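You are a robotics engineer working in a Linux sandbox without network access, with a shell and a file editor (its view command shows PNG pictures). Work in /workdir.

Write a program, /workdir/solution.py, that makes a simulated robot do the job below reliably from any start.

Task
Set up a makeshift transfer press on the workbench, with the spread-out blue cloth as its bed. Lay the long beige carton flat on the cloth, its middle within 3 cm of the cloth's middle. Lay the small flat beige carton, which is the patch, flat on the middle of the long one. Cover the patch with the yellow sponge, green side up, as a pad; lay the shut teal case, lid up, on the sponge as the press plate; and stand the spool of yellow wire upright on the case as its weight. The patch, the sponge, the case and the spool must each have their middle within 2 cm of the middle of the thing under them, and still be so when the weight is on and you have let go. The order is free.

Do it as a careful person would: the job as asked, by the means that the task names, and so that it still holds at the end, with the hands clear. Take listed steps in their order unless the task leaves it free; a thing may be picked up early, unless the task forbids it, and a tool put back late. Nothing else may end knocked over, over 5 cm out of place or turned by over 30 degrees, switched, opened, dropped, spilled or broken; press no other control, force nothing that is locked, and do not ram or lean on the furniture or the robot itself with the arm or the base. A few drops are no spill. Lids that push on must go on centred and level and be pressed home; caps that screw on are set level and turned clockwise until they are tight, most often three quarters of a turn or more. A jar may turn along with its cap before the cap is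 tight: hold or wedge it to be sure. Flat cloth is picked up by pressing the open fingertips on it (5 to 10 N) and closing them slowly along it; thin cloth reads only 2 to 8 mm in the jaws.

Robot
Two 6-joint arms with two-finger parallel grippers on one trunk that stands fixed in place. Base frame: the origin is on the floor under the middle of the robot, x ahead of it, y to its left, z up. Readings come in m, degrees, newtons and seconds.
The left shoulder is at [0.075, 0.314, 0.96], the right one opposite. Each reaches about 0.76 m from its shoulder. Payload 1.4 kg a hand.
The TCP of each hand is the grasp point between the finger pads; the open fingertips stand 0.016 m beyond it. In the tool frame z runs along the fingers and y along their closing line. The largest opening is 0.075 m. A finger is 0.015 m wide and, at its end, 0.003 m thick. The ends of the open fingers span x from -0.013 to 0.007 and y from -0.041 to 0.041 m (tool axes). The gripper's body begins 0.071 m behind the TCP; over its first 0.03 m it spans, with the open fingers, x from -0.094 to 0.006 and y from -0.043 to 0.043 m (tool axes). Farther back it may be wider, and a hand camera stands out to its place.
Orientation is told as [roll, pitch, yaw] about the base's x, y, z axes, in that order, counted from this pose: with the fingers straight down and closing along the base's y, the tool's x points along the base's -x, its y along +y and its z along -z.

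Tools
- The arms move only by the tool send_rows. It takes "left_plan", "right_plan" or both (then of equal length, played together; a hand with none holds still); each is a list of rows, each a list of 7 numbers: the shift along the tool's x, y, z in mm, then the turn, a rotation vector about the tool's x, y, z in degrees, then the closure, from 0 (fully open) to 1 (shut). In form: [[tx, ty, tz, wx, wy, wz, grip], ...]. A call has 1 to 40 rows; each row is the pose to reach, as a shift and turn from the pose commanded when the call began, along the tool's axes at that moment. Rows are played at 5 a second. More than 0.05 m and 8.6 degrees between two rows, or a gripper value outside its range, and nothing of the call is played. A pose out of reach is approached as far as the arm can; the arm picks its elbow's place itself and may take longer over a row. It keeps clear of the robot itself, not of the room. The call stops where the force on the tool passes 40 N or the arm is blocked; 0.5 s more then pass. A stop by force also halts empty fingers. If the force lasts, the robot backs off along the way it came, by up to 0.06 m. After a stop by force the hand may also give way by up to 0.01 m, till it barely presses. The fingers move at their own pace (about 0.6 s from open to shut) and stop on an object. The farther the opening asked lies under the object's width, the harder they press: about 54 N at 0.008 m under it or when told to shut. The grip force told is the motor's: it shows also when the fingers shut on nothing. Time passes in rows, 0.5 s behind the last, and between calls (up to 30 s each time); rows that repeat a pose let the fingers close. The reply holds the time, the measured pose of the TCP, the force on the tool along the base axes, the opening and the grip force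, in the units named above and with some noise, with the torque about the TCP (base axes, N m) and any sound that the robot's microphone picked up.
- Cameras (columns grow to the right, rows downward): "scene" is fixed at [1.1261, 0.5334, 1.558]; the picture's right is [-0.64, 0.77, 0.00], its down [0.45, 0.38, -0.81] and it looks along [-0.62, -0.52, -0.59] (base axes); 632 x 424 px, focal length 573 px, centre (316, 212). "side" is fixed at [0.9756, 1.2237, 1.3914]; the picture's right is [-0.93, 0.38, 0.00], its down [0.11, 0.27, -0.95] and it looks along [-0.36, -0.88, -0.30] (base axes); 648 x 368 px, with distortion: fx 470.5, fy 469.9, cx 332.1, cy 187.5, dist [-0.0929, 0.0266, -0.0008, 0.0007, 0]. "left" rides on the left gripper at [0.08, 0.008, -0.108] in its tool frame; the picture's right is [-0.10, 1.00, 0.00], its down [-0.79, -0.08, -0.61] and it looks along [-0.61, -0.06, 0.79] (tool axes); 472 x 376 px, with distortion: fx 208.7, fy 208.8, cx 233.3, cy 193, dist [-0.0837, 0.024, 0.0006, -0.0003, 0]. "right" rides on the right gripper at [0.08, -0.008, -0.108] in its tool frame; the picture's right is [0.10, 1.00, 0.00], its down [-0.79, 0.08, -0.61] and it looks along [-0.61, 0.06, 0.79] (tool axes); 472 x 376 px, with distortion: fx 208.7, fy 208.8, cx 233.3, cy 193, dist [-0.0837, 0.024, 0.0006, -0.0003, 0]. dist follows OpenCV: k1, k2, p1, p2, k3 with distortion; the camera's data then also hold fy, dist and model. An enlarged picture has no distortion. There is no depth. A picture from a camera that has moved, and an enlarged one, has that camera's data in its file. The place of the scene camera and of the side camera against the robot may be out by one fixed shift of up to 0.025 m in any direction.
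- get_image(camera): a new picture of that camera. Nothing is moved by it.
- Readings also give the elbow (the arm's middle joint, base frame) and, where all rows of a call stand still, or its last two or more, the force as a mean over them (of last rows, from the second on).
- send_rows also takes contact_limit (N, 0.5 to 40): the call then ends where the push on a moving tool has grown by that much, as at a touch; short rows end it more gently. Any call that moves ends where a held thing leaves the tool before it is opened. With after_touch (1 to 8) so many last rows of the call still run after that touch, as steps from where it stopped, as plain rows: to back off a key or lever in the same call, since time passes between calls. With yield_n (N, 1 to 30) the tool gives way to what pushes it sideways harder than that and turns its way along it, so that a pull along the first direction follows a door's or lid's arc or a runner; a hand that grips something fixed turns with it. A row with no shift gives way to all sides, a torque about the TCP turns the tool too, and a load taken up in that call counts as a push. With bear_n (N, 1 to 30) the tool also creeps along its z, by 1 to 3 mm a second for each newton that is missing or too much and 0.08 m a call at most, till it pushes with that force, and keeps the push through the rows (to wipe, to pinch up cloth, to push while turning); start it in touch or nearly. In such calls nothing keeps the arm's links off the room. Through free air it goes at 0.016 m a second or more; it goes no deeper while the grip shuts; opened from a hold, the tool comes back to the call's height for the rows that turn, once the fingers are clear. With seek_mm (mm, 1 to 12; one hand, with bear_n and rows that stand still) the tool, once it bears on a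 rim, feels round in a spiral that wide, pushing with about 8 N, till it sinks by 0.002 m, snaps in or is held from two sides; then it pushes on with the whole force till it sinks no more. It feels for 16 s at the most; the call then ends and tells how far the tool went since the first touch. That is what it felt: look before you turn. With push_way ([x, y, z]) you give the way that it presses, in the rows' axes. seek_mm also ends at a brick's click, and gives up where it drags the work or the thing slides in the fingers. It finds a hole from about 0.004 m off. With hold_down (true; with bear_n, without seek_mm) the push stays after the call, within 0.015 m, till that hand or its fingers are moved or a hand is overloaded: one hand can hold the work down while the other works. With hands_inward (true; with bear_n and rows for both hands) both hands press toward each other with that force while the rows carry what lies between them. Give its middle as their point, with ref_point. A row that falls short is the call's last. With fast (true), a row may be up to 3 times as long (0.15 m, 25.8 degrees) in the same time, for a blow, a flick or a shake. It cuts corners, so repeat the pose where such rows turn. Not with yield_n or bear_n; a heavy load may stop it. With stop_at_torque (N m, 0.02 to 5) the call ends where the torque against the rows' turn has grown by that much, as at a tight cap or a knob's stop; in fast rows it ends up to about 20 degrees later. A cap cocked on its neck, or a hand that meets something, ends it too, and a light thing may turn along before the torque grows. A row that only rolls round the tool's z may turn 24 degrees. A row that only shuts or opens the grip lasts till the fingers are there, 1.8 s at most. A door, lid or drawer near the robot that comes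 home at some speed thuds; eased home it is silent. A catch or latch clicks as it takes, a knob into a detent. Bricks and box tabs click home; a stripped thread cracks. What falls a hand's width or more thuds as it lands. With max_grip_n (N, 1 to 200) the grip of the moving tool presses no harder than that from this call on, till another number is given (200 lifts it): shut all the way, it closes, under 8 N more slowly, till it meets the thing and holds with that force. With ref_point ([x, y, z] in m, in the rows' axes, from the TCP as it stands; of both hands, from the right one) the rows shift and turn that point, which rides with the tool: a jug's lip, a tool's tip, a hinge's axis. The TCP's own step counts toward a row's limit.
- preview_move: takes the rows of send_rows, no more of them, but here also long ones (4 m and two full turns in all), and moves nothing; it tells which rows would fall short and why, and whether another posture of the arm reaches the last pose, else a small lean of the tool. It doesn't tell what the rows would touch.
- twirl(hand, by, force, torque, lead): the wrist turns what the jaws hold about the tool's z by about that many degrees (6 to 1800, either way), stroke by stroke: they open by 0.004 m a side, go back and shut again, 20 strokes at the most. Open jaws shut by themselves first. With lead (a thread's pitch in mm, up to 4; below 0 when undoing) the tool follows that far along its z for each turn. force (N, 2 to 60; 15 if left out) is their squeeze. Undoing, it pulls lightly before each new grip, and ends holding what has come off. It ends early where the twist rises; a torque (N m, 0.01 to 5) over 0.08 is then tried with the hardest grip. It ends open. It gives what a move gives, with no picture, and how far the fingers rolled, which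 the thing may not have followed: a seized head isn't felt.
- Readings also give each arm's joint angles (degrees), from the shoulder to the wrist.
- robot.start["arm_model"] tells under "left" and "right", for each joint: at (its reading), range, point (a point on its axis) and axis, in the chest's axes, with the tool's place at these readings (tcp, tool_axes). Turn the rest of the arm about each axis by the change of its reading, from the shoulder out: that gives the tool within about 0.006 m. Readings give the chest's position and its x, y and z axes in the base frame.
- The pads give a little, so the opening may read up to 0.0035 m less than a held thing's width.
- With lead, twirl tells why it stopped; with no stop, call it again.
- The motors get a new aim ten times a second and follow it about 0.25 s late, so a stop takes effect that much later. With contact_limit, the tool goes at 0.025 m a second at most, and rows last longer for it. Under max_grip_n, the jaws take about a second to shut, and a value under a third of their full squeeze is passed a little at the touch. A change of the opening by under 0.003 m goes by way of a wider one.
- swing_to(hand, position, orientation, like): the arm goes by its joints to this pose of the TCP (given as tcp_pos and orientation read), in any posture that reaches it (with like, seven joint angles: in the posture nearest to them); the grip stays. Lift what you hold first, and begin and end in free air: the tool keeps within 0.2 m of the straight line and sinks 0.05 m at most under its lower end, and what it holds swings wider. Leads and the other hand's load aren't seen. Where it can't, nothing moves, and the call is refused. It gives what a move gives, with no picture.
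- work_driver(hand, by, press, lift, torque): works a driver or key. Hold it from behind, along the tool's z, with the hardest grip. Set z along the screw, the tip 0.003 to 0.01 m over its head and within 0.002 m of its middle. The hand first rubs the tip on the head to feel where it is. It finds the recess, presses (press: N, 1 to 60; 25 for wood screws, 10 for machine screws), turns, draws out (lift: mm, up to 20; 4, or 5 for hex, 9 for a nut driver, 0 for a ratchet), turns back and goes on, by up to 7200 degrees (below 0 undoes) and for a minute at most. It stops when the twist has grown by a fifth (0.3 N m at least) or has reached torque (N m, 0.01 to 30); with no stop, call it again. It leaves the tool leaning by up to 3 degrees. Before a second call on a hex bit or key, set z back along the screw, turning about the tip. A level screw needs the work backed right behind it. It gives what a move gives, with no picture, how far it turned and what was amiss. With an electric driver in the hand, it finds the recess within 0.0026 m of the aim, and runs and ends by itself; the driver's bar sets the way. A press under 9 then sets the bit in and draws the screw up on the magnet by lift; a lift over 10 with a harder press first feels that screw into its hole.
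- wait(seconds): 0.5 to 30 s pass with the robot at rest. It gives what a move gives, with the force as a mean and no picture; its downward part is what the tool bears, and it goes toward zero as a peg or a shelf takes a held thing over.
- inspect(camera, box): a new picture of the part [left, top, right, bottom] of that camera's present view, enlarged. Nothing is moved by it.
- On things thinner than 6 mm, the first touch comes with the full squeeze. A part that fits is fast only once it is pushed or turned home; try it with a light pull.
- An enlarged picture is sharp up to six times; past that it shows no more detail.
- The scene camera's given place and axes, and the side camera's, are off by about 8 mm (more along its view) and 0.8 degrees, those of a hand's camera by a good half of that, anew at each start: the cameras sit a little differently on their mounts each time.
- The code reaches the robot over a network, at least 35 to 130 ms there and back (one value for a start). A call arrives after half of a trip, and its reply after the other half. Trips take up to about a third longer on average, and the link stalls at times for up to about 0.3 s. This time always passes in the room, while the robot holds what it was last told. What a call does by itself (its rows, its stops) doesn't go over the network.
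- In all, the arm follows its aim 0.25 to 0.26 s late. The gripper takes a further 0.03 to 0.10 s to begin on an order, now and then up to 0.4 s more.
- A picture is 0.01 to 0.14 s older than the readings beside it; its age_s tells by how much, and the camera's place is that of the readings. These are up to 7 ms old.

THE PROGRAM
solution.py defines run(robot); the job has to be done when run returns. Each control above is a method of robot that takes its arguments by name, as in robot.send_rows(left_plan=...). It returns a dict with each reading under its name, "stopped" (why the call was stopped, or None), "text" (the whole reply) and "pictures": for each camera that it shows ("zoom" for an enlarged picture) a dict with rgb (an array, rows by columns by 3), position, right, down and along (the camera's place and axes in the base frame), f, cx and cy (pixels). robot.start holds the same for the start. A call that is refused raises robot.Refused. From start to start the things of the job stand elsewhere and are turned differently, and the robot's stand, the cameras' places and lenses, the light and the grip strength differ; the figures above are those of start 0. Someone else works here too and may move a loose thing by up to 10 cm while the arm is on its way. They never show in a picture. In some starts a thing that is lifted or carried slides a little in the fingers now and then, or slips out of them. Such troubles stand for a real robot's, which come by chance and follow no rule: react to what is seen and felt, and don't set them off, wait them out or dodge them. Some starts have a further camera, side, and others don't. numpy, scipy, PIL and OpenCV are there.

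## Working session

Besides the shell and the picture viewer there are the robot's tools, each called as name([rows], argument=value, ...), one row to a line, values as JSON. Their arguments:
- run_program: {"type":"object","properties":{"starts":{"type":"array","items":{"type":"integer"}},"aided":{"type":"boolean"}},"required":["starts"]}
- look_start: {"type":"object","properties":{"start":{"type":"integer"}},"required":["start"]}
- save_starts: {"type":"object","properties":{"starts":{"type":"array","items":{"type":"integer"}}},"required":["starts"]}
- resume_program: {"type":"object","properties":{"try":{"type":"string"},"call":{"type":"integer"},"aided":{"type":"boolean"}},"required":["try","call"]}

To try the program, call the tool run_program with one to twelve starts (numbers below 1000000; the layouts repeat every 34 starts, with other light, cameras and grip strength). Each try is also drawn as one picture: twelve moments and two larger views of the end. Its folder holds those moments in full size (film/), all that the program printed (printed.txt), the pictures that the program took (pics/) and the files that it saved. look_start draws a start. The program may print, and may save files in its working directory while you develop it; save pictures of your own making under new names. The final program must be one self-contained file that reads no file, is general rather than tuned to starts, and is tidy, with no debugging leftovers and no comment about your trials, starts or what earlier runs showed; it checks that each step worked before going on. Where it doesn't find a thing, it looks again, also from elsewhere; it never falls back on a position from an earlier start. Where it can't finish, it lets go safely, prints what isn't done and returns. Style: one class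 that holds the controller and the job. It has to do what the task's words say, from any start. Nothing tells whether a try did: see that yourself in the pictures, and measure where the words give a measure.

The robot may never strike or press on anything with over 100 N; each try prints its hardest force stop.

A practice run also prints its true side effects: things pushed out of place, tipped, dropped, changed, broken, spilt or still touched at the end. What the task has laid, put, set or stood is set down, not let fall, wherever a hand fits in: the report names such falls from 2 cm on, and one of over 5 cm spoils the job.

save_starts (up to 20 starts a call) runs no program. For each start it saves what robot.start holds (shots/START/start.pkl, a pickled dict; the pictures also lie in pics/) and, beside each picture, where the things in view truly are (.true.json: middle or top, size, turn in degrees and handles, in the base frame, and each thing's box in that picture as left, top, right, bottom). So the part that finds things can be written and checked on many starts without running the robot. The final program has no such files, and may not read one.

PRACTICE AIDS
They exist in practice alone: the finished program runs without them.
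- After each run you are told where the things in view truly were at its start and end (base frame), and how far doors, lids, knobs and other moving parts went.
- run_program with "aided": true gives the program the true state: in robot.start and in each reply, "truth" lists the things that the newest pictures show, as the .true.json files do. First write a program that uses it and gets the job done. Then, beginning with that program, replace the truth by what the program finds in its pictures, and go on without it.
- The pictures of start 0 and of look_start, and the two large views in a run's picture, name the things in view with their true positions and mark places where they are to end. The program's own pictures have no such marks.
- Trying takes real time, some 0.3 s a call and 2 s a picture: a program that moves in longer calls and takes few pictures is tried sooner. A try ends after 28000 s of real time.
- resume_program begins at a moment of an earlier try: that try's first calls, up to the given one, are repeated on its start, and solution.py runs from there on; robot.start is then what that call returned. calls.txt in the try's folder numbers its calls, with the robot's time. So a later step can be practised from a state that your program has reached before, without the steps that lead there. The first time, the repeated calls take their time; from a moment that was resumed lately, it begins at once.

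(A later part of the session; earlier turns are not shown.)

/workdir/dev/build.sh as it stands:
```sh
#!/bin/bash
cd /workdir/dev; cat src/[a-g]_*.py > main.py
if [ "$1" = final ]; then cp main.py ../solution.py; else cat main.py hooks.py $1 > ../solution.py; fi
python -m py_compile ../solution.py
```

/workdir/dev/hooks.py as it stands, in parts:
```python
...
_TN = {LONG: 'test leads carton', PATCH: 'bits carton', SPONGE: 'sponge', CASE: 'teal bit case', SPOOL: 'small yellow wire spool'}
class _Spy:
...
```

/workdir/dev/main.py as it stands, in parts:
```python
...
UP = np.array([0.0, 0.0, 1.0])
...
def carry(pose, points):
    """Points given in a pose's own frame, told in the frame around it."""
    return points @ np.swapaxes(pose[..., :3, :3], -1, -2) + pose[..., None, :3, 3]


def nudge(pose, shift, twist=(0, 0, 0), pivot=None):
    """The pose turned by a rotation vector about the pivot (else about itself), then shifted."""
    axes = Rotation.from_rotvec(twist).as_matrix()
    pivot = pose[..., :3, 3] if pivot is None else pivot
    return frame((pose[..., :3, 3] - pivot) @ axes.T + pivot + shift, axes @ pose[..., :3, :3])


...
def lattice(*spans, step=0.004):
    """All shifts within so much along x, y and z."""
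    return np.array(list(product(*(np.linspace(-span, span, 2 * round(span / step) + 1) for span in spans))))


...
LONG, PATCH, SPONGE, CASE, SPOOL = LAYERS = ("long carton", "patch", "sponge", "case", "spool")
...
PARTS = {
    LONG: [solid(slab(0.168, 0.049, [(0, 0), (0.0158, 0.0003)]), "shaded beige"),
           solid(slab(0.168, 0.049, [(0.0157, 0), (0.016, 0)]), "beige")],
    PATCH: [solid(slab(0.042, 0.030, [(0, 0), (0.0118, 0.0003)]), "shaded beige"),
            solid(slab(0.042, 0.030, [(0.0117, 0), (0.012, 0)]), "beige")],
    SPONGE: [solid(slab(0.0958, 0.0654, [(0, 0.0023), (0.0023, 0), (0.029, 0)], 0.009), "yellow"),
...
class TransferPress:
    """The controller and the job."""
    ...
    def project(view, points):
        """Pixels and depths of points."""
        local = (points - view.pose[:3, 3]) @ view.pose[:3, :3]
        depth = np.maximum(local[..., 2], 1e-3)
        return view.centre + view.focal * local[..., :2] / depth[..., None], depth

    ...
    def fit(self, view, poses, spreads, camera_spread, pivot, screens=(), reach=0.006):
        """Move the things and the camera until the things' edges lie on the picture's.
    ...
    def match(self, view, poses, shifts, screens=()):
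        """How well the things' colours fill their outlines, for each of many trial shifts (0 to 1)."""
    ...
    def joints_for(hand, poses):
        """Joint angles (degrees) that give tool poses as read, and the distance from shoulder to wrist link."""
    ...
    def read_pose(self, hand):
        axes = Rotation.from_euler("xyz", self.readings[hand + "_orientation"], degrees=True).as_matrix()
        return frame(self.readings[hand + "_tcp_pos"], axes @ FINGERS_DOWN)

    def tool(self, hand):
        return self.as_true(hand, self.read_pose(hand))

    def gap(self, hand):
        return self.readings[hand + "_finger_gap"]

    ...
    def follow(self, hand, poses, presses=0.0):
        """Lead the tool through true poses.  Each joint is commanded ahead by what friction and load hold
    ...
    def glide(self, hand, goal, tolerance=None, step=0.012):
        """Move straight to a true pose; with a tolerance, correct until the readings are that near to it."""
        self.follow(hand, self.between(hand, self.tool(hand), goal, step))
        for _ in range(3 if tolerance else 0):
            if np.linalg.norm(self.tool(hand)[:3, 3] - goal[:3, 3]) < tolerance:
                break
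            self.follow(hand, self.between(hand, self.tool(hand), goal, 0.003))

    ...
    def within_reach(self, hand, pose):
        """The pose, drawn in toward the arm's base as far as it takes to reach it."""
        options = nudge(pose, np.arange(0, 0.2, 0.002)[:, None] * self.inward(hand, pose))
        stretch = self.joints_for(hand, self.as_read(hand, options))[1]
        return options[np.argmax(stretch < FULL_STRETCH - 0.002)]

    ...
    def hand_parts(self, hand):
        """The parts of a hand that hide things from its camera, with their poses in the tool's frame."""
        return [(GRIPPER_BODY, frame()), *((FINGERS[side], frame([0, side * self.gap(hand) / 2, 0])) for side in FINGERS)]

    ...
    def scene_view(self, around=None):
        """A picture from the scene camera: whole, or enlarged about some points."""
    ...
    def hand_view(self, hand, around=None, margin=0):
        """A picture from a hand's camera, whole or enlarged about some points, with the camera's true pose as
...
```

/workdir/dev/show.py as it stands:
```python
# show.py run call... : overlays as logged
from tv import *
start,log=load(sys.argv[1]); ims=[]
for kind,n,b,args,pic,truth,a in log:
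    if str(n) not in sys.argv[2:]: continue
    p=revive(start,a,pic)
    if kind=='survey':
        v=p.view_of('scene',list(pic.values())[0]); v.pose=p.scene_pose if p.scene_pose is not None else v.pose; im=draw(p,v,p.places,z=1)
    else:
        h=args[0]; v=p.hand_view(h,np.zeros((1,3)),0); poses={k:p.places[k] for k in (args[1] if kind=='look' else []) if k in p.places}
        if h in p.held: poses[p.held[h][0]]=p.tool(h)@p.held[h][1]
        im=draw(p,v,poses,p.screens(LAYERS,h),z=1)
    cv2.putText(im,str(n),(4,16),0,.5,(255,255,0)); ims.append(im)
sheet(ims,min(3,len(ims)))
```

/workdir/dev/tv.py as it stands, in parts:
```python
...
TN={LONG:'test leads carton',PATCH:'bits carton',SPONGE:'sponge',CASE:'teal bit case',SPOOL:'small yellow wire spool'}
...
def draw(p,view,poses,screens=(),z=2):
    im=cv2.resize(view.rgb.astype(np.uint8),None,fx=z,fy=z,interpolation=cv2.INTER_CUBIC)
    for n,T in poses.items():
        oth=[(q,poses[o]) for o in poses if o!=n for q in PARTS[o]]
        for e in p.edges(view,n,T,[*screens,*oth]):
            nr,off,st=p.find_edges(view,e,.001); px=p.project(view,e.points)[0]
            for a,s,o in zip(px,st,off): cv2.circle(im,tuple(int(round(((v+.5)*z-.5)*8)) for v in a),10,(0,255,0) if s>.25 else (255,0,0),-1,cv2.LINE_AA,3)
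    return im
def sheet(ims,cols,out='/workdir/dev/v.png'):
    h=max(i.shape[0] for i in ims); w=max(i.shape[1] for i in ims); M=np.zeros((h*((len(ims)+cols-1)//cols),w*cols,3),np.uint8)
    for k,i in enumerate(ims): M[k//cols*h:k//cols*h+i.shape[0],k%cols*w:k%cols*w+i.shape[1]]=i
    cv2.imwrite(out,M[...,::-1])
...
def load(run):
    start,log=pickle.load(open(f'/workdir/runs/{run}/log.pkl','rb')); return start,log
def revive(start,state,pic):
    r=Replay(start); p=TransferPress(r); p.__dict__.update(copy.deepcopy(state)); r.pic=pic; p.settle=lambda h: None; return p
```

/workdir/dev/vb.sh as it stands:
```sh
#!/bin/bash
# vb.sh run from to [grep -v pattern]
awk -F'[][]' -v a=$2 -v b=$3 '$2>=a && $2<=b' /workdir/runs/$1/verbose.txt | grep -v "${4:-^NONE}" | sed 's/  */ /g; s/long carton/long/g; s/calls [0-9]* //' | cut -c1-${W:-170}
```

```bash
cd /workdir/dev; ./build.sh; ./vb.sh 018_start52 213 240 " long\| patch" ; python show.py 018_start52 $(awk -F'[][]' '$2>=215 && $2<=240 && /look /{print $2}' ../runs/018_start52/verbose.txt)
```

```text
[215] glide right [ 667.2 -420. 970. ] y154 t52.0 miss [-0.4 0.2 4. ] slack 17 F [1.6, 0.7, -0.3] gap 0.075
[217] look right True err [-25. 4.1 -8.6] [ 0.7 2.5 -1.5] {'spool': 0.7}
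[217] spool [ 688. -430.2 900. ] y102 t0.0 TRUE [ 711. -432. 920.] y178 t0
[221] glide right [ 682.3 -427.2 927.4] y152 t52.0 miss [-1. 0. -5.] slack 16 F [3.6, -0.8, -0.5] gap 0.075
[222] grip right (1.0, 35) 0.0549 34.5
[223] glide right [ 681.9 -427. 956.3] y152 t51.7 miss [-3.3 0.5 -1.1] slack 6 F [-11.6, 0.9, -3.1] gap 0.0547
[223] == put ['right', True] clock 371.1 real 461
[224] travel right [ 498.2 -204.4 1049.4] y-158 t51.6 miss [ 1.6 -0.7 -0.6] slack 118 F [4.6, 0.0, 1.0] gap 0.0547
[226] look right True err [-33.3 -8.9 -4.8] [ 0.2 1.9 -0.9] {'long': 0.96, 'patch': 0.0, 'sponge': 0.95, 'case': 0.68}
[226] sponge [ 501.4 -119.3 933.1] y23 t0.5 TRUE [ 530. -116. 949.] y90 tNone
[226] case [ 489.1 -125.5 964.8] y20 t0.6 TRUE [ 517. -123. 973.] y200 t1
[226] held spool 0.69 [12.9 0.4 22.1] [ 499.9 -214. 1028.7] y152 t0.7 TRUE [ 529. -211. 1050.] y227 t1
[227] travel right [ 485.8 -127.9 1044.6] y-158 t51.6 miss [-0.7 -0.4 0.8] slack 109 F [-4.2, -2.5, -3.9] gap 0.0547
[228] glide right [ 485.8 -127.9 1028.6] y-158 t51.6 miss [0.1 0.7 0.2] slack 119 F [-0.2, -1.1, 0.9] gap 0.0547
[230] look right True err [-31.1 -9.9 -5.6] [ 0.2 2.1 -0.8] {'long': 0.96, 'patch': 0.0, 'sponge': 0.89, 'case': 0.67}
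[230] sponge [ 501.5 -119.7 933.4] y22 t0.4 TRUE [ 530. -116. 949.] y90 tNone
[230] case [ 489. -126.2 965.5] y19 t0.5 TRUE [ 517. -123. 973.] y200 t1
[230] held spool 0.69 [12.6 0.3 22.5] [ 497. -124.1 1004.1] y152 t0.0 TRUE [ 524. -120. 1026.] y227 t1
[231] glide right [ 485.2 -128.3 1022.3] y-158 t51.6 miss [ 0.9 -0.5 -1.1] slack 125 F [3.8, 1.7, 0.5] gap 0.0547
[232] glide right [ 485.2 -128.3 1011.3] y-158 t51.6 miss [0.8 0.1 1.7] slack 132 F [5.9, 2.4, 1.7] gap 0.0547
[233] grip right (0.0,) 0.0748 0.0
[234] glide right [ 465.3 -135.9 1075.6] y-158 t53.0 miss [-0.2 0.5 1.1] slack 110 F [0.7, -0.4, -3.1] gap 0.0748
[236] look right False err [-30.8 -10.4 -5.5] [-0. 1.9 -0.5] {'long': 0.98, 'patch': 0.0, 'sponge': 0.0, 'case': 0.03, 'spool': 0.15}
[236] sponge [ 501.5 -119.7 933.4] y22 t0.4 TRUE [ 453. -199. 947.] y90 tNone
[236] case [ 489. -126.2 965.5] y19 t0.5 TRUE [ 432. -227. 923.] y267 t180
[236] spool [ 495.2 -124.4 991.5] y152 t0.0 TRUE [-286. -454. 27.] y144 t90
[237] travel right [ 340. -299.4 1080. ] y-180 t28.0 miss [0.2 1.1 2.2] slack 36 F [1.1, 1.1, -1.1] gap 0.0748
```

View /workdir/dev/v.png

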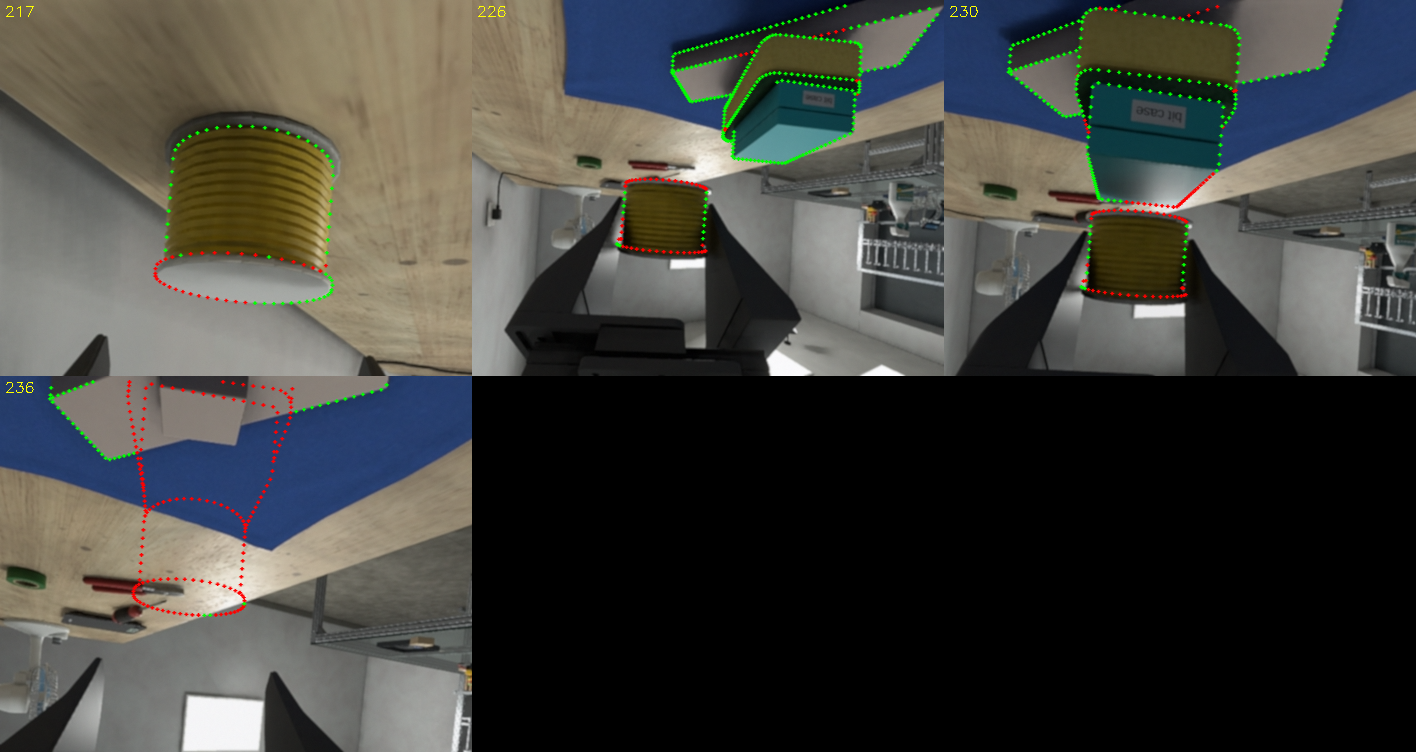

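```bash
cd /workdir/dev; grep "== p" ../runs/018_start52/verbose.txt | cut -c1-40 | tr '\n' ';'; echo; ./vb.sh 018_start52 180 212 " long\| patch\| spool" ; python show.py 018_start52 $(awk -F'[][]' '$2>=186 && $2<=212 && /look |survey/{print $2}' ../runs/018_start52/verbose.txt)
```

```text
[34] == pick ['long carton'] clock 59.4 ;[55] == pick ['long carton'] clock 93.4 ;[73] == pick ['long carton'] clock 127.9;[86] == put ['left', True] clock 153.8 r;[104] == pick ['patch'] clock 178.5 real;[124] == put ['right', True] clock 207.8;[156] == pick ['sponge'] clock 264.5 rea;[165] == put ['right', True] clock 280.4;[181] == pick ['case'] clock 303.7 real ;[192] == put ['right', True] clock 323.8;[208] == pick ['spool'] clock 346.1 real;[223] == put ['right', True] clock 371.1;
[181] survey [ 492.2 -122.6] [0.525, -0.119, 0.903] ['long', 'patch', 'sponge']
[181] case [450. 100.5 900. ] y1 t0.0 TRUE [485. 105. 908.] y180 t0
[181] sponge [ 500.6 -120.1 933.7] y24 t1.9 TRUE [ 531. -116. 949.] y90 tNone
[181] == move ['case', True] clock 303.7 real 388
[181] == pick ['case'] clock 303.7 real 388
[181] grip right (0.0, 10) 0.0752 0.2
[182] travel right [ 416.7 95.9 1000.6] y-174 t42.0 miss [ 0.7 -1.8 -0.4] slack 4 F [-2.4, -5.1, -2.3] gap 0.0752
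[184] look right True err [-38.8 -12.2 -5. ] [ 1. 2. -1.5] {'case': 1.0}
[184] case [450. 100.5 900. ] y-2 t0.0 TRUE [485. 105. 908.] y180 t0
[186] glide right [431.3 99.4 956. ] y-177 t46.0 miss [ 0.3 0.1 -3.8] slack 24 F [1.7, 4.1, -0.3] gap 0.0752
[188] look right True err [-39.5 -9.7 -8.6] [ 1.1 1.9 -1.7] {'case': 1.0}
[188] case [450. 100.5 900. ] y-2 t0.0 TRUE [485. 105. 908.] y180 t0
[190] glide right [444.2 100.2 920.1] y-177 t46.0 miss [ 0.7 -0.8 -0.2] slack 31 F [0.5, -0.3, 1.6] gap 0.0752
[191] grip right (1.0, 25) 0.0503 21.8
[192] glide right [445.4 100.5 951.8] y-177 t45.9 miss [-0.8 -1.6 1.6] slack 18 F [0.2, 0.1, 0.2] gap 0.0503
[192] == put ['right', True] clock 323.8 real 406
[193] travel right [ 455.2 -58.4 1020.6] y-158 t46.1 miss [ 1. 2.2 -3.1] slack 91 F [4.8, 2.9, 0.8] gap 0.0503
[195] look right True err [-31.6 -5.5 -7.5] [ 1.3 1.8 -1.9] {'long': 0.98, 'patch': 0.0, 'sponge': 0.98}
[195] sponge [ 500.4 -120.2 933.8] y22 t1.3 TRUE [ 531. -116. 949.] y90 tNone
[195] held case 0.74 [ 4.7 -0. 28.9] [480.4 -45.8 995. ] y22 t0.7 TRUE [ 494. -49. 1010.] y200 t1
[196] travel right [ 483.7 -127.8 1019.2] y-158 t46.1 miss [-1.9 -0.2 1. ] slack 103 F [7.3, 4.2, 2.3] gap 0.0503
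[197] glide right [ 483.7 -127.8 1003.2] y-158 t46.1 miss [ 0.1 -0.5 1. ] slack 113 F [-2.4, 0.3, 1.0] gap 0.0503
[199] look right True err [-33.1 -8. -4.8] [ 0.2 1.7 -0.7] {'long': 0.96, 'patch': 0.0, 'sponge': 0.77}
[199] sponge [ 501.1 -119.6 933.4] y22 t0.8 TRUE [ 531. -116. 949.] y90 tNone
[199] held case 0.82 [ 5.6 0.1 28.1] [ 497.2 -123.5 983.6] y23 t1.9 TRUE [ 514. -124. 997.] y201 t2
[200] glide right [ 485.2 -127.2 995.8] y-158 t46.1 miss [-0.2 -0. 0.7] slack 115 F [-0.3, -0.6, 2.1] gap 0.0503
[201] glide right [ 485.2 -127.2 984.8] y-158 t46.1 miss [ 0.2 -0. -0.5] slack 122 F [1.2, -0.9, 1.7] gap 0.0503
[202] grip right (0.0,) 0.075 0.0
[203] glide right [ 465.5 -135.3 1044.3] y-158 t45.8 miss [ 1.2 0.2 -1.3] slack 100 F [1.0, -0.6, -2.3] gap 0.075
[205] look right True err [-32.6 -8.7 -4.8] [ 0. 1.8 -0.5] {'long': 0.97, 'patch': 0.0, 'sponge': 0.79, 'case': 0.54}
[205] sponge [ 500.9 -119.9 933.2] y22 t0.5 TRUE [ 530. -116. 949.] y90 tNone
[205] case [ 500.3 -122.5 964.3] y18 t6.0 TRUE [ 517. -123. 973.] y200 t1
[206] travel right [ 340. -299.4 1080. ] y-180 t28.0 miss [0.5 0.3 1.5] slack 36 F [0.9, 1.7, -0.7] gap 0.075
[208] survey [ 492.6 -122.5] [0.525, -0.119, 0.903] ['long', 'patch', 'sponge', 'case']
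[208] sponge [ 500.7 -120. 933.4] y24 t1.2 TRUE [ 530. -116. 949.] y90 tNone
[208] case [ 498.1 -124.1 966. ] y21 t0.3 TRUE [ 517. -123. 973.] y200 t1
[208] == move ['spool', True] clock 346.1 real 438
[208] == pick ['spool'] clock 346.1 real 438
[208] grip right (0.0, 10) 0.075 0.1
[209] travel right [ 652.1 -418. 1007.4] y161 t52.0 miss [-0.2 -0.5 5.7] slack 12 F [-14.8, 2.3, -5.0] gap 0.075
[211] look right True err [-24.5 4.5 -8.1] [ 0.5 2.3 -1.2] {'spool': 0.87}
```

View /workdir/dev/v.png

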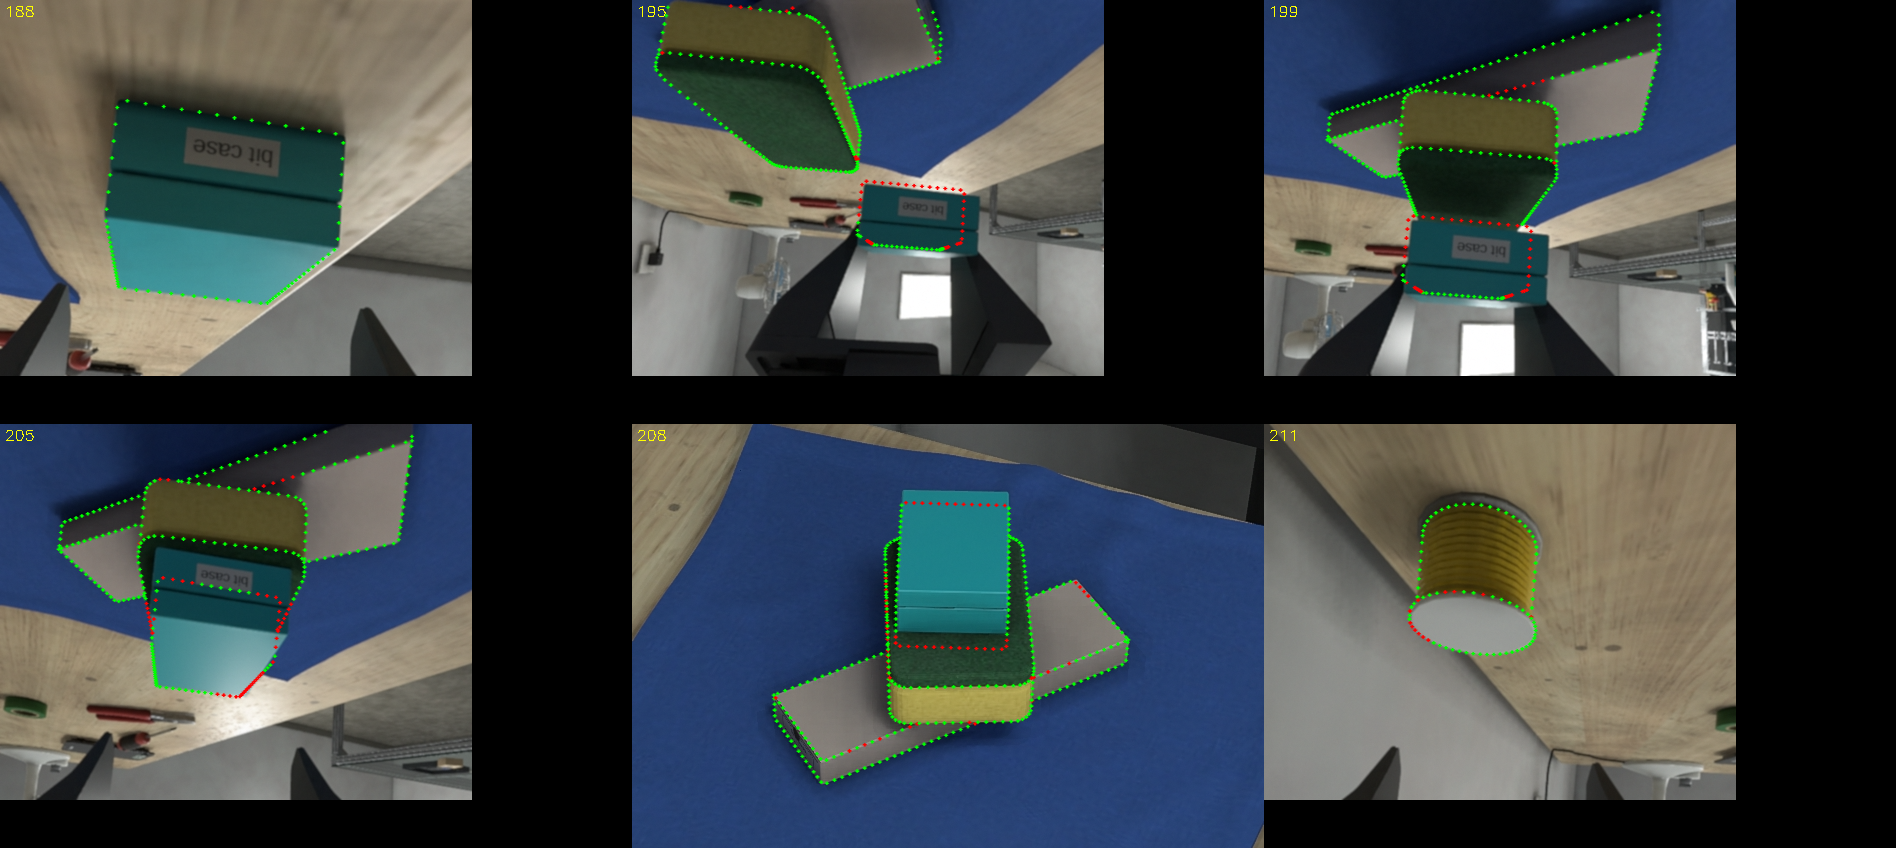

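```bash
cd /workdir/dev; grep calib ../runs/018_start52/verbose.txt | cut -c1-40; cat > t12.py <<'E'
from tv import *
run=sys.argv[1]; start,log=load(run); ims=[]
for kind,n,b,args,pic,truth,a in log:
    if kind=='look' and str(n) in sys.argv[2:]:
        p=revive(start,b,pic); h=args[0]; name,held=p.held[h]; v=p.hand_view(h,np.zeros((1,3)),0); v.pose=v.mount; sc=p.hand_parts(h)
        print(n,held[:3,3]*1000,p.match(v,{name:held},np.zeros((1,3)),sc),p.gap(h))
        ims.append(draw(p,v,{name:held},sc,z=1))
        for s in (-1,1):
            px=p.project(v,np.array([[.0063,s*(p.gap(h)/2+.0015),.016]]))[0][0]; cv2.circle(ims[-1],tuple(px.astype(int).tolist()),2,(255,255,0),-1)
        m,f=p.fit(v,{name:held},{name:[.004,.001,.004,0,0,0]},[0]*6,UP,sc); print(m[name][:3,3]*1000,f,p.match(v,m,np.zeros((1,3)),sc)); ims.append(draw(p,v,m,sc,z=1))
        ims.append(np.repeat((v.likeness[PARTS[name][0].colour]*255).astype(np.uint8)[...,None],3,2))
sheet(ims,3)
E
python t12.py 018_start52 195 226
```

```text
[16] calib left [-4.4  1.3 10.2] {'scene
[113] calib right [0.8 4.4 6.8] {'scene'
195 [10.84  0.   17.45] [0.74] 0.0503
[10.45  2.16 17.16] {'case': np.float64(0.5806234048358901)} [0.74]
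226 [12.99  0.   19.62] [0.59] 0.0547
[12.9   0.41 22.05] {'spool': np.float64(0.6968580127435889)} [0.6]
```

View /workdir/dev/v.png

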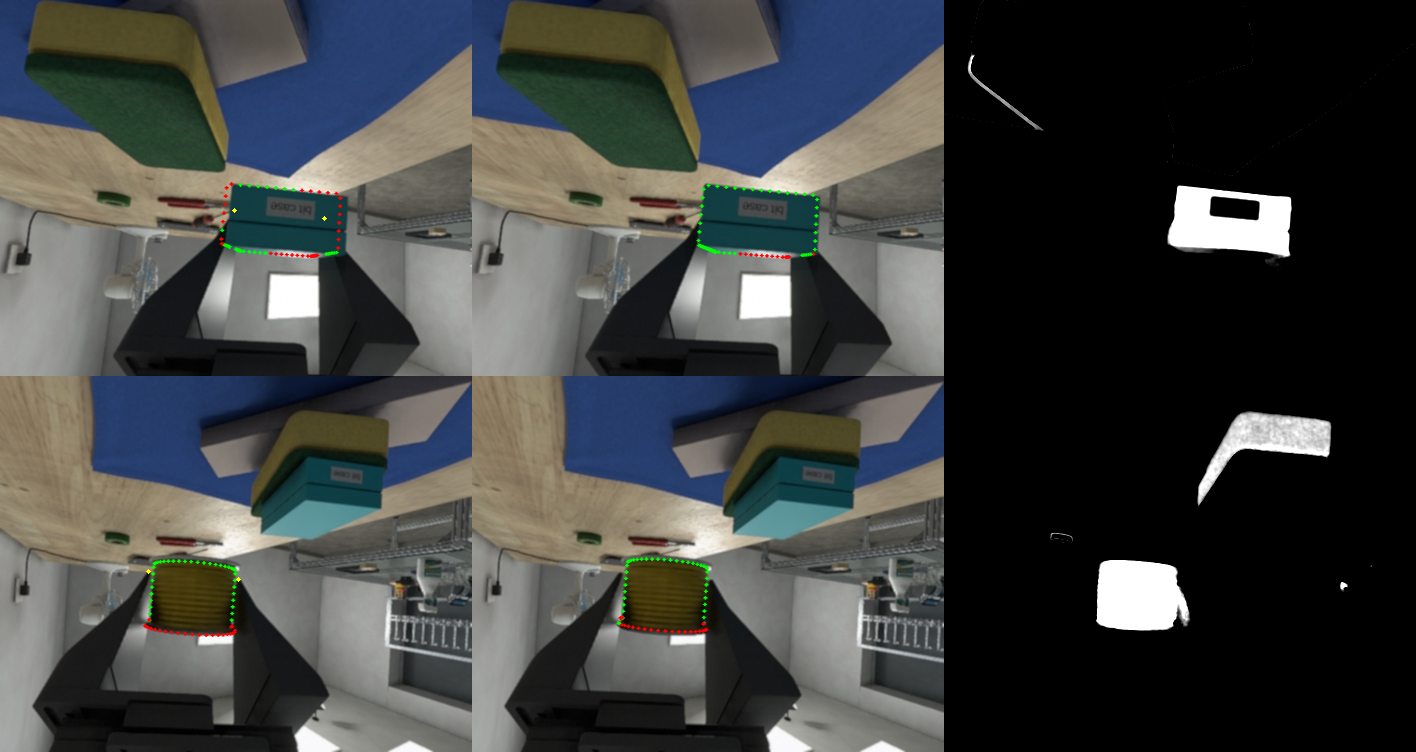

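```bash
cd /workdir/dev; cat > offs.py <<'E'
# estimated and true offsets from the patch (mm), per look at the pile
from tv import *
np.set_printoptions(precision=0)
for run in sorted(sum((glob.glob('/workdir/runs/'+a+'*') for a in sys.argv[1:]),[])):
    start,log=pickle.load(open(run+'/log.pkl','rb')); print(run[-11:])
    for kind,n,b,args,pic,truth,a in log:
        if not truth or PATCH not in a['pile'] or (kind=='look' and PATCH not in args[1]): continue
        p=revive(start,a,pic); c=lambda k: np.array(truth[TN[k]]['centre'][:2]); P=a['places'][PATCH][:2,3]; o=f'  {n} {kind[:4]} '
        T={k:a['places'][k] for k in a['pile'] if k!=PATCH}; T.update({'H'+k:p.tool(h)@t for h,(k,t) in a['held'].items()})
        for k,t in T.items(): e=(t[:2,3]-P)*1000; r=(c(k.lstrip('H'))-c(PATCH))*1000; o+=f'{k[:4]} {r} e{e-r} '.replace('.','').replace('[ ','[')
        print(' '.join(o.split()))
E
python offs.py 018_start63 018_start36
```

```text
018_start36
80 look long [-2 2] e[-0 -0]
83 surv long [-2 2] e[-1 1]
97 surv long [-2 2] e[-1 1]
109 look long [-2 2] e[0 0] Hspo [18 -72] e[-1 -1]
113 look long [-2 2] e[-0 0] Hspo [2 2] e[-2 0]
121 look long [-2 2] e[-0 0] spon [1 1] e[-0 -1]
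124 surv long [-2 2] e[-0 0] spon [1 1] e[0 -1]
138 look long [-2 2] e[-0 0] spon [1 1] e[-0 -1] Hcas [-17 72] e[-2 -0]
142 look long [-2 2] e[-0 0] spon [1 1] e[-0 -1] Hcas [3 -1] e[-1 -0]
148 look long [-2 2] e[-1 0] spon [1 1] e[-0 -0] case [3 -1] e[-1 0]
151 surv long [-2 2] e[-1 1] spon [1 1] e[0 -1] case [3 -1] e[-1 -1]
164 look long [-2 2] e[-0 0] spon [1 1] e[-0 -0] case [3 -1] e[1 1] Hspo [-2 -78] e[1 -0]
168 look long [-2 2] e[-1 0] spon [1 1] e[-0 -0] case [3 -1] e[1 1] Hspo [1 1] e[-0 0]
174 look long [-2 2] e[-1 0] spon [2 0] e[-1 1] case [5 -1] e[-1 0] spoo [6 0] e[-3 -1]
177 surv long [-2 2] e[-1 1] spon [2 0] e[-1 1] case [5 -1] e[-1 -0] spoo [6 0] e[-1 -1]
018_start63
120 look long [0 2] e[-1 2]
123 surv long [0 2] e[1 0]
154 look long [0 2] e[-0 1] Hspo [22 -70] e[-0 -0]
159 look long [0 2] e[-0 1] Hspo [0 0] e[-2 -0]
165 look long [0 2] e[-1 0] spon [2 2] e[-1 -0]
168 surv long [0 2] e[-0 0] spon [2 2] e[-2 -0]
180 look long [0 2] e[-1 0] spon [2 2] e[-2 -1] Hcas [-31 66] e[-2 1]
184 look long [0 2] e[-1 0] spon [2 2] e[-1 0] Hcas [4 0] e[-2 -0]
190 look long [0 2] e[-1 1] spon [1 1] e[-0 1] case [5 -1] e[-1 1]
193 surv long [0 2] e[-1 1] spon [1 1] e[-0 1] case [5 -1] e[-2 1]
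207 look long [0 2] e[-1 1] spon [1 1] e[-0 1] case [5 -1] e[-1 1] Hspo [ 9 -77] e[-4 -1]
212 look long [0 2] e[-1 1] spon [1 1] e[-0 1] case [5 -1] e[-0 1] Hspo [7 2] e[-5 -1]
220 look long [0 2] e[-1 1] spon [2 2] e[-1 0] case [6 0] e[-2 -0] spoo [9 4] e[-3 -2]
223 surv long [0 2] e[-1 0] spon [2 2] e[-1 0] case [6 0] e[-2 0] spoo [9 4] e[-2 -1]
```

```bash
cd /workdir/dev; ./vb.sh 018_start60 36 66 " long\| sponge\| spool\| case\|move" | head -40; python show.py 018_start60 $(awk -F'[][]' '$2>=40 && /look /{print $2}' ../runs/018_start60/verbose.txt | head -6)
```

```text
[36] glide left [ 425.9 -125.1 935.9] y131 t54.3 miss [-0.2 -0.5 3.8] slack 104 F [3.3, -3.8, 0.9] gap 0.0495
[39] look left False err [-16.7 7.1 -7.7] [-0.4 1.9 0.5] {}
[40] glide left [ 425.8 -124.5 928.9] y131 t54.3 miss [-0.9 1.1 1.4] slack 107 F [-0.1, -2.1, 1.1] gap 0.0495
[41] glide left [ 425.8 -124.5 917.9] y131 t54.3 miss [ 1.2 -1.3 5.2] slack 111 F [-0.2, -0.6, 1.9] gap 0.0495
[42] grip left (0.0,) 0.075 0.0
[43] glide left [ 411.2 -107.6 983.6] y130 t55.3 miss [ 4.8 -3.7 0.1] slack 108 F [0.2, -0.3, -3.0] gap 0.075
[45] look left True err [-21.1 2.5 -9.6] [ 0.5 2.1 -0.9] {'long': 1.0}
[46] travel left [ 340. 297.7 1080. ] y180 t28.0 miss [-0.8 0.9 2. ] slack 34 F [-0.2, -0.6, -2.0] gap 0.075
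[48] survey [ 459.4 -167.2] [0.474, -0.169, 0.903] ['long']
[48] patch [614.5 39.6 900. ] y88 t0.0 TRUE [629. 37. 906.] y268 t0
[48] == pick ['patch'] clock 81.8 real 88
[48] grip right (0.0,) 0.075 0.0
[49] travel right [ 364.5 -198.7 1000. ] y-162 t24.0 miss [13.7 -6.8 4.2] slack 57 F [-0.2, -0.4, 0.6] gap 0.0751
[52] travel right [ 298. -220.8 1000. ] y-162 t24.0 miss [0.3 1.8 1.9] slack 54 F [5.3, 1.4, 2.6] gap 0.0751
[54] calib right [-2.3 1.4 3. ] {'scene': array([ 0.2, -0.3, 5.1]), 'right': array([ 0.2, -0.3, 5.3]), 'left': array([ 0.2, -0.3, 5.2]), 'side': array([ 0.2, -0.3, 5. ])}
[54] grip right (0.0, 10) 0.0751 0.0
[55] travel right [575.8 22.8 998.3] y-158 t49.0 miss [ 0.8 -2.7 -2.1] slack 2 F [7.5, 5.5, 3.0] gap 0.0751
[57] look right True err [-19.8 -8.4 -9.4] [-0.1 1. 0.1] {'patch': 0.78}
[57] patch [614.5 39.6 900. ] y88 t0.0 TRUE [629. 37. 906.] y268 t0
[58] glide right [599.8 33.5 942. ] y-158 t52.0 miss [-0.2 -0.4 1.8] slack 13 F [-1.2, -0.4, 0.5] gap 0.0751
[60] look right True err [-14. -6.3 -10.8] [-0.3 1.9 0.3] {'patch': 0.85}
[60] patch [614.5 39.6 900. ] y88 t0.0 TRUE [629. 37. 906.] y268 t0
[62] glide right [608.5 37.2 917.9] y-158 t52.0 miss [ 1.5 1.3 -0.9] slack 20 F [9.2, 5.1, 0.7] gap 0.0751
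[63] grip right (1.0, 15) 0.0494 16.6
[63] pick RAISED Setback('the fingers did not get a good hold of the patch')
[64] grip right (0.0,) 0.0751 0.2
[65] glide right [605.8 35.4 976.7] y-158 t52.0 miss [-0.5 -0.2 4.1] slack 3 F [-8.1, -5.8, -2.5] gap 0.0751
[66] travel right [ 267.2 -488.3 1080. ] y138 t28.0 miss [11.5 14.9 1.3] slack 32 F [3.8, 5.7, -1.9] gap 0.0744
```

View /workdir/dev/v.png

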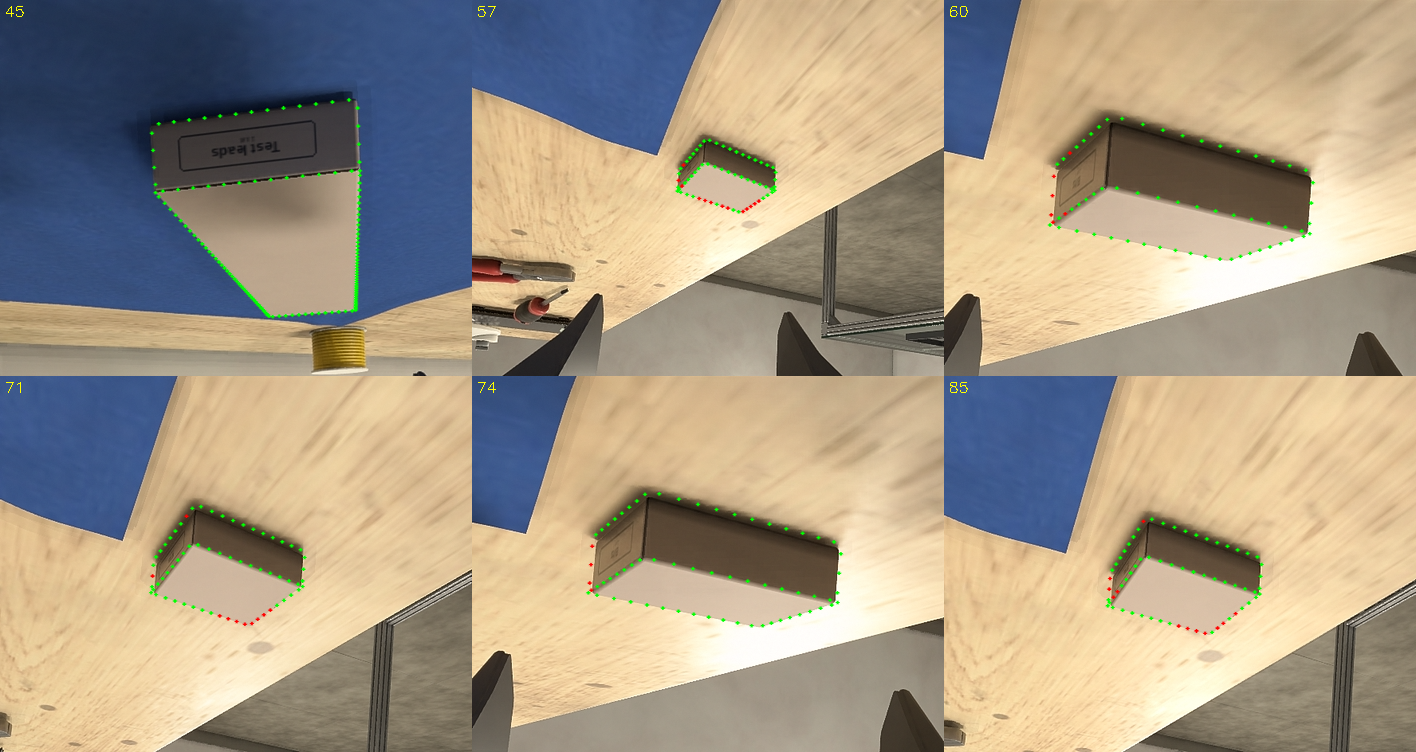

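```bash
cd /workdir/dev; ./vb.sh 018_start44 7 48 " patch\| sponge\| spool\|move\|grip\|calib" | head -42; echo; ./vb.sh 018_start54 $(grep -m1 "== slide \['spool" ../runs/018_start54/verbose.txt | tr -d '[' | cut -d']' -f1) 999 " patch\| sponge\| long\| case\|move\|grip\|survey" | head -22; python show.py 018_start44 $(awk -F'[][]' '$2>=10 && /look /{print $2}' ../runs/018_start44/verbose.txt | head -6)
```

```text
[10] survey [558.8 -61.1] [0.574, -0.069, 0.903] []
[10] case [562.5 162.4 900. ] y-1 t0.0 TRUE [576. 155. 908.] y180 t0
[10] long [817.1 191.9 900. ] y-0 t0.0 TRUE [825. 184. 908.] y180 t0
[10] == slide ['long'] clock 9.3 real 11
[11] travel left [ 432.6 30.3 1000. ] y144 t24.0 miss [0.6 0.5 1. ] slack 43 F [-3.0, 2.1, -1.7] gap 0.075
[14] travel left [ 375.9 71.3 1000. ] y144 t24.0 miss [-0.1 -1.4 -3.1] slack 58 F [7.0, -4.6, 3.3] gap 0.075
[17] travel left [ 480.6 113.6 1000. ] y156 t24.0 miss [1.8 2.6 3.9] slack 43 F [-8.1, 3.7, -4.6] gap 0.075
[21] travel left [ 712.7 197.9 1009.1] y93 t58.0 miss [ 0.2 -1.6 3.2] slack 29 F [-5.4, 1.3, 0.4] gap 0.0
[23] look left False err [0. 0. 0.] [0. 0. 0.] {'long': 0.36}
[23] long [817.1 191.9 900. ] y-0 t0.0 TRUE [825. 184. 908.] y180 t0
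[23] slide RAISED Setback('the long is not where it was')
[25] glide left [ 711.6 196.4 1071.5] y93 t58.4 miss [-2. 0.1 -6.5] slack 3 F [-12.1, 4.2, -4.4] gap 0.075
[26] travel left [ 340. 300.9 1080. ] y-180 t28.0 miss [ 1.6 -0.1 4.9] slack 32 F [3.0, -1.2, 2.7] gap 0.075
[30] survey [558.8 -61.1] [0.574, -0.069, 0.903] []
[30] case [562.4 162.3 900. ] y-0 t0.0 TRUE [576. 155. 908.] y180 t0
[30] long [817.1 192. 900. ] y-0 t0.0 TRUE [825. 184. 908.] y180 t0
[30] == slide ['long'] clock 45.9 real 44
[32] travel left [ 712.7 198.1 1009.1] y93 t58.0 miss [ 1.5 -2.9 4. ] slack 29 F [-8.6, 1.3, -2.6] gap 0.0001
[34] look left True err [ -5.8 10.1 -20.6] [4.2 2.9 1.1] {'long': 0.98}
[34] long [817.1 192. 900. ] y1 t0.0 TRUE [825. 184. 908.] y180 t0
[37] glide left [738.9 190.9 946. ] y94 t58.0 miss [ 0.6 -1. -0.6] slack 26 F [-4.7, 1.6, -1.6] gap 0.0001
[39] look left True err [ -5.5 10. -23.1] [4.6 3.4 1.6] {'long': 0.96}
[39] long [817.1 192. 900. ] y1 t0.0 TRUE [825. 184. 908.] y180 t0
[41] glide left [745.9 189.2 932.1] y95 t58.0 miss [ 0.9 -0.6 0.8] slack 24 F [-13.0, 3.0, -1.1] gap 0.0001
[43] glide left [673.9 151.9 964.4] y96 t56.1 miss [ 1.3 -1.3 2.2] slack 64 F [0.6, -0.6, -2.5] gap 0.0001
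[44] travel left [ 340. 300.9 1080. ] y-180 t28.0 miss [-0.9 -0.1 3.5] slack 29 F [2.9, -1.4, 1.7] gap 0.0001

[227] spool [ 730. -416.4 900. ] y14 t0.0 TRUE [ 735. -413. 920.] y269 t0
[227] == slide ['spool'] clock 336.3 real 501
[229] travel right [ 685.7 -402.8 1033.4] y-146 t62.0 miss [3.6 2.7 7.5] slack 22 F [-9.7, 0.4, -3.8] gap 0.0003
[231] look right True err [-13.3 0.5 -14.5] [-0.7 1.4 0.8] {'spool': 0.88}
[231] spool [ 730. -416.4 900. ] y27 t0.0 TRUE [ 735. -413. 920.] y269 t0
[232] glide right [ 713.1 -409.3 970. ] y-150 t62.0 miss [ 0.9 -1.2 0.3] slack 19 F [-9.7, 1.4, -2.3] gap 0.0003
[234] look right True err [-12.9 1.1 -14.4] [-0.6 1.5 0.5] {'spool': 0.78}
[234] spool [ 730. -416.4 900. ] y24 t0.0 TRUE [ 735. -413. 920.] y269 t0
[236] glide right [ 719.7 -412.6 956.4] y-147 t62.0 miss [1.3 0.5 1.6] slack 21 F [-7.1, 1.1, -0.3] gap 0.0003
[238] glide right [ 688.6 -353. 995.4] y-148 t61.5 miss [1. 0.7 3.5] slack 36 F [-6.1, 0.0, -4.0] gap 0.0003
[239] travel right [ 340. -300.6 1080. ] y180 t28.0 miss [-2.8 -0.7 -4. ] slack 30 F [1.6, 0.7, 1.0] gap 0.0003
[242] spool [ 730. -416.7 900. ] y13 t0.0 TRUE [ 735. -413. 920.] y269 t0
[242] == slide ['spool'] clock 369.9 real 531
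[244] travel right [ 687.5 -398.4 1033.4] y-152 t62.0 miss [5.3 0.2 8.9] slack 17 F [-9.2, 0.8, -3.1] gap 0.0
[246] look right True err [-12.2 2.1 -14.6] [-0.6 1.4 0.5] {'spool': 0.86}
[246] spool [ 730. -416.7 900. ] y11 t0.0 TRUE [ 735. -413. 920.] y269 t0
[247] glide right [ 712.8 -410.5 970. ] y-148 t62.0 miss [-2.5 -0.4 -2.2] slack 23 F [-8.8, 1.2, -0.6] gap 0.0
[249] look right True err [-13.1 1. -14. ] [-0.7 1.5 0.6] {'spool': 0.77}
[249] spool [ 730. -416.7 900. ] y10 t0.0 TRUE [ 735. -413. 920.] y269 t0
[253] glide right [ 719.8 -412.6 956.4] y-149 t62.0 miss [-0.6 -1.5 -7.2] slack 20 F [-6.3, 0.2, -2.2] gap 0.0
[255] glide right [ 686.3 -351.7 999.6] y-149 t61.2 miss [1.2 0.3 5.9] slack 34 F [-8.9, 0.0, -3.3] gap 0.0
[256] travel right [ 340. -300.6 1080. ] y180 t28.0 miss [-0.9 -1.9 -3.7] slack 30 F [-0.3, 1.4, -0.4] gap 0.0
```

View /workdir/dev/v.png

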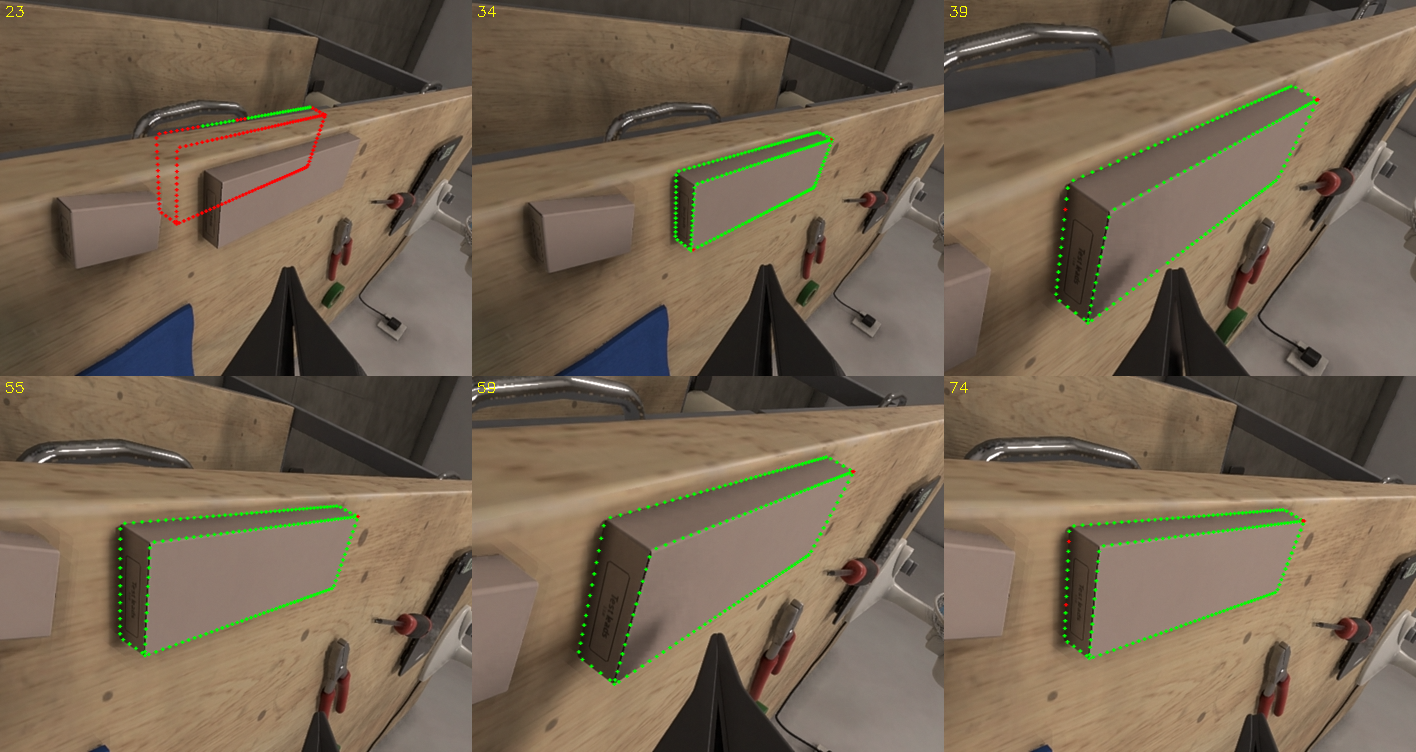

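```bash
cd /workdir/dev; cat > x7.py <<'E'

RUN, CALL, NAME, H = '018_start44', 39, LONG, 'left'
def run(robot):
    start, log = pickle.load(open(f'/workdir/runs/{RUN}/log.pkl', 'rb'))
    st = [e for e in log if e[1] == CALL][0][-1]
    spy = _Spy(robot); spy.start = start
    p = TransferPress(spy); p.__dict__.update(st); h = H; ims = []
    def tell(tag):
        tip = carry(p.tool(h), np.array([[0.002, 0, .016]]))
        v = p.scene_view(tip + lattice(.02, .02, 0)); ims.append(cv2.resize(v.rgb.astype(np.uint8), (474, 318)))
        print(tag, spy.truth[_TN[NAME]]['centre'], 'tip', tip[0] * 1000, 'aim-read', (p.aims[h] - p.read_pose(h))[:3, 3] * 1000, p.readings[h + '_contact_force'])
    p.readings = spy.wait(seconds=0.5)
    plan = p.plan(NAME, None, [h], True, p.tool(h)); print(plan.stroke, p.joints_for(h, plan.pose)[0], p.places[NAME][:3, 3] * 1000)
    p.glide(h, p.within_reach(h, nudge(plan.pose, 0.003 * UP)), 0.0025, step=0.006); tell('above')
    p.follow(h, np.array([plan.pose] * 5), np.linspace(0, 3, 5)); tell('press')
    for k in range(4):
        p.follow(h, nudge(plan.pose, np.linspace(k * .12, k * .12 + .12, 4)[1:, None] * plan.stroke), 3); tell(k)
    cv2.imwrite('/workdir/dev/v.png', np.vstack([np.hstack(ims[:3]), np.hstack(ims[3:6])])[..., ::-1]) if False else cv2.imwrite('sheet.png', np.vstack([np.hstack(ims[:3]), np.hstack(ims[3:6])])[..., ::-1])
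E
./build.sh x7.py
```

```text
(no output)
```

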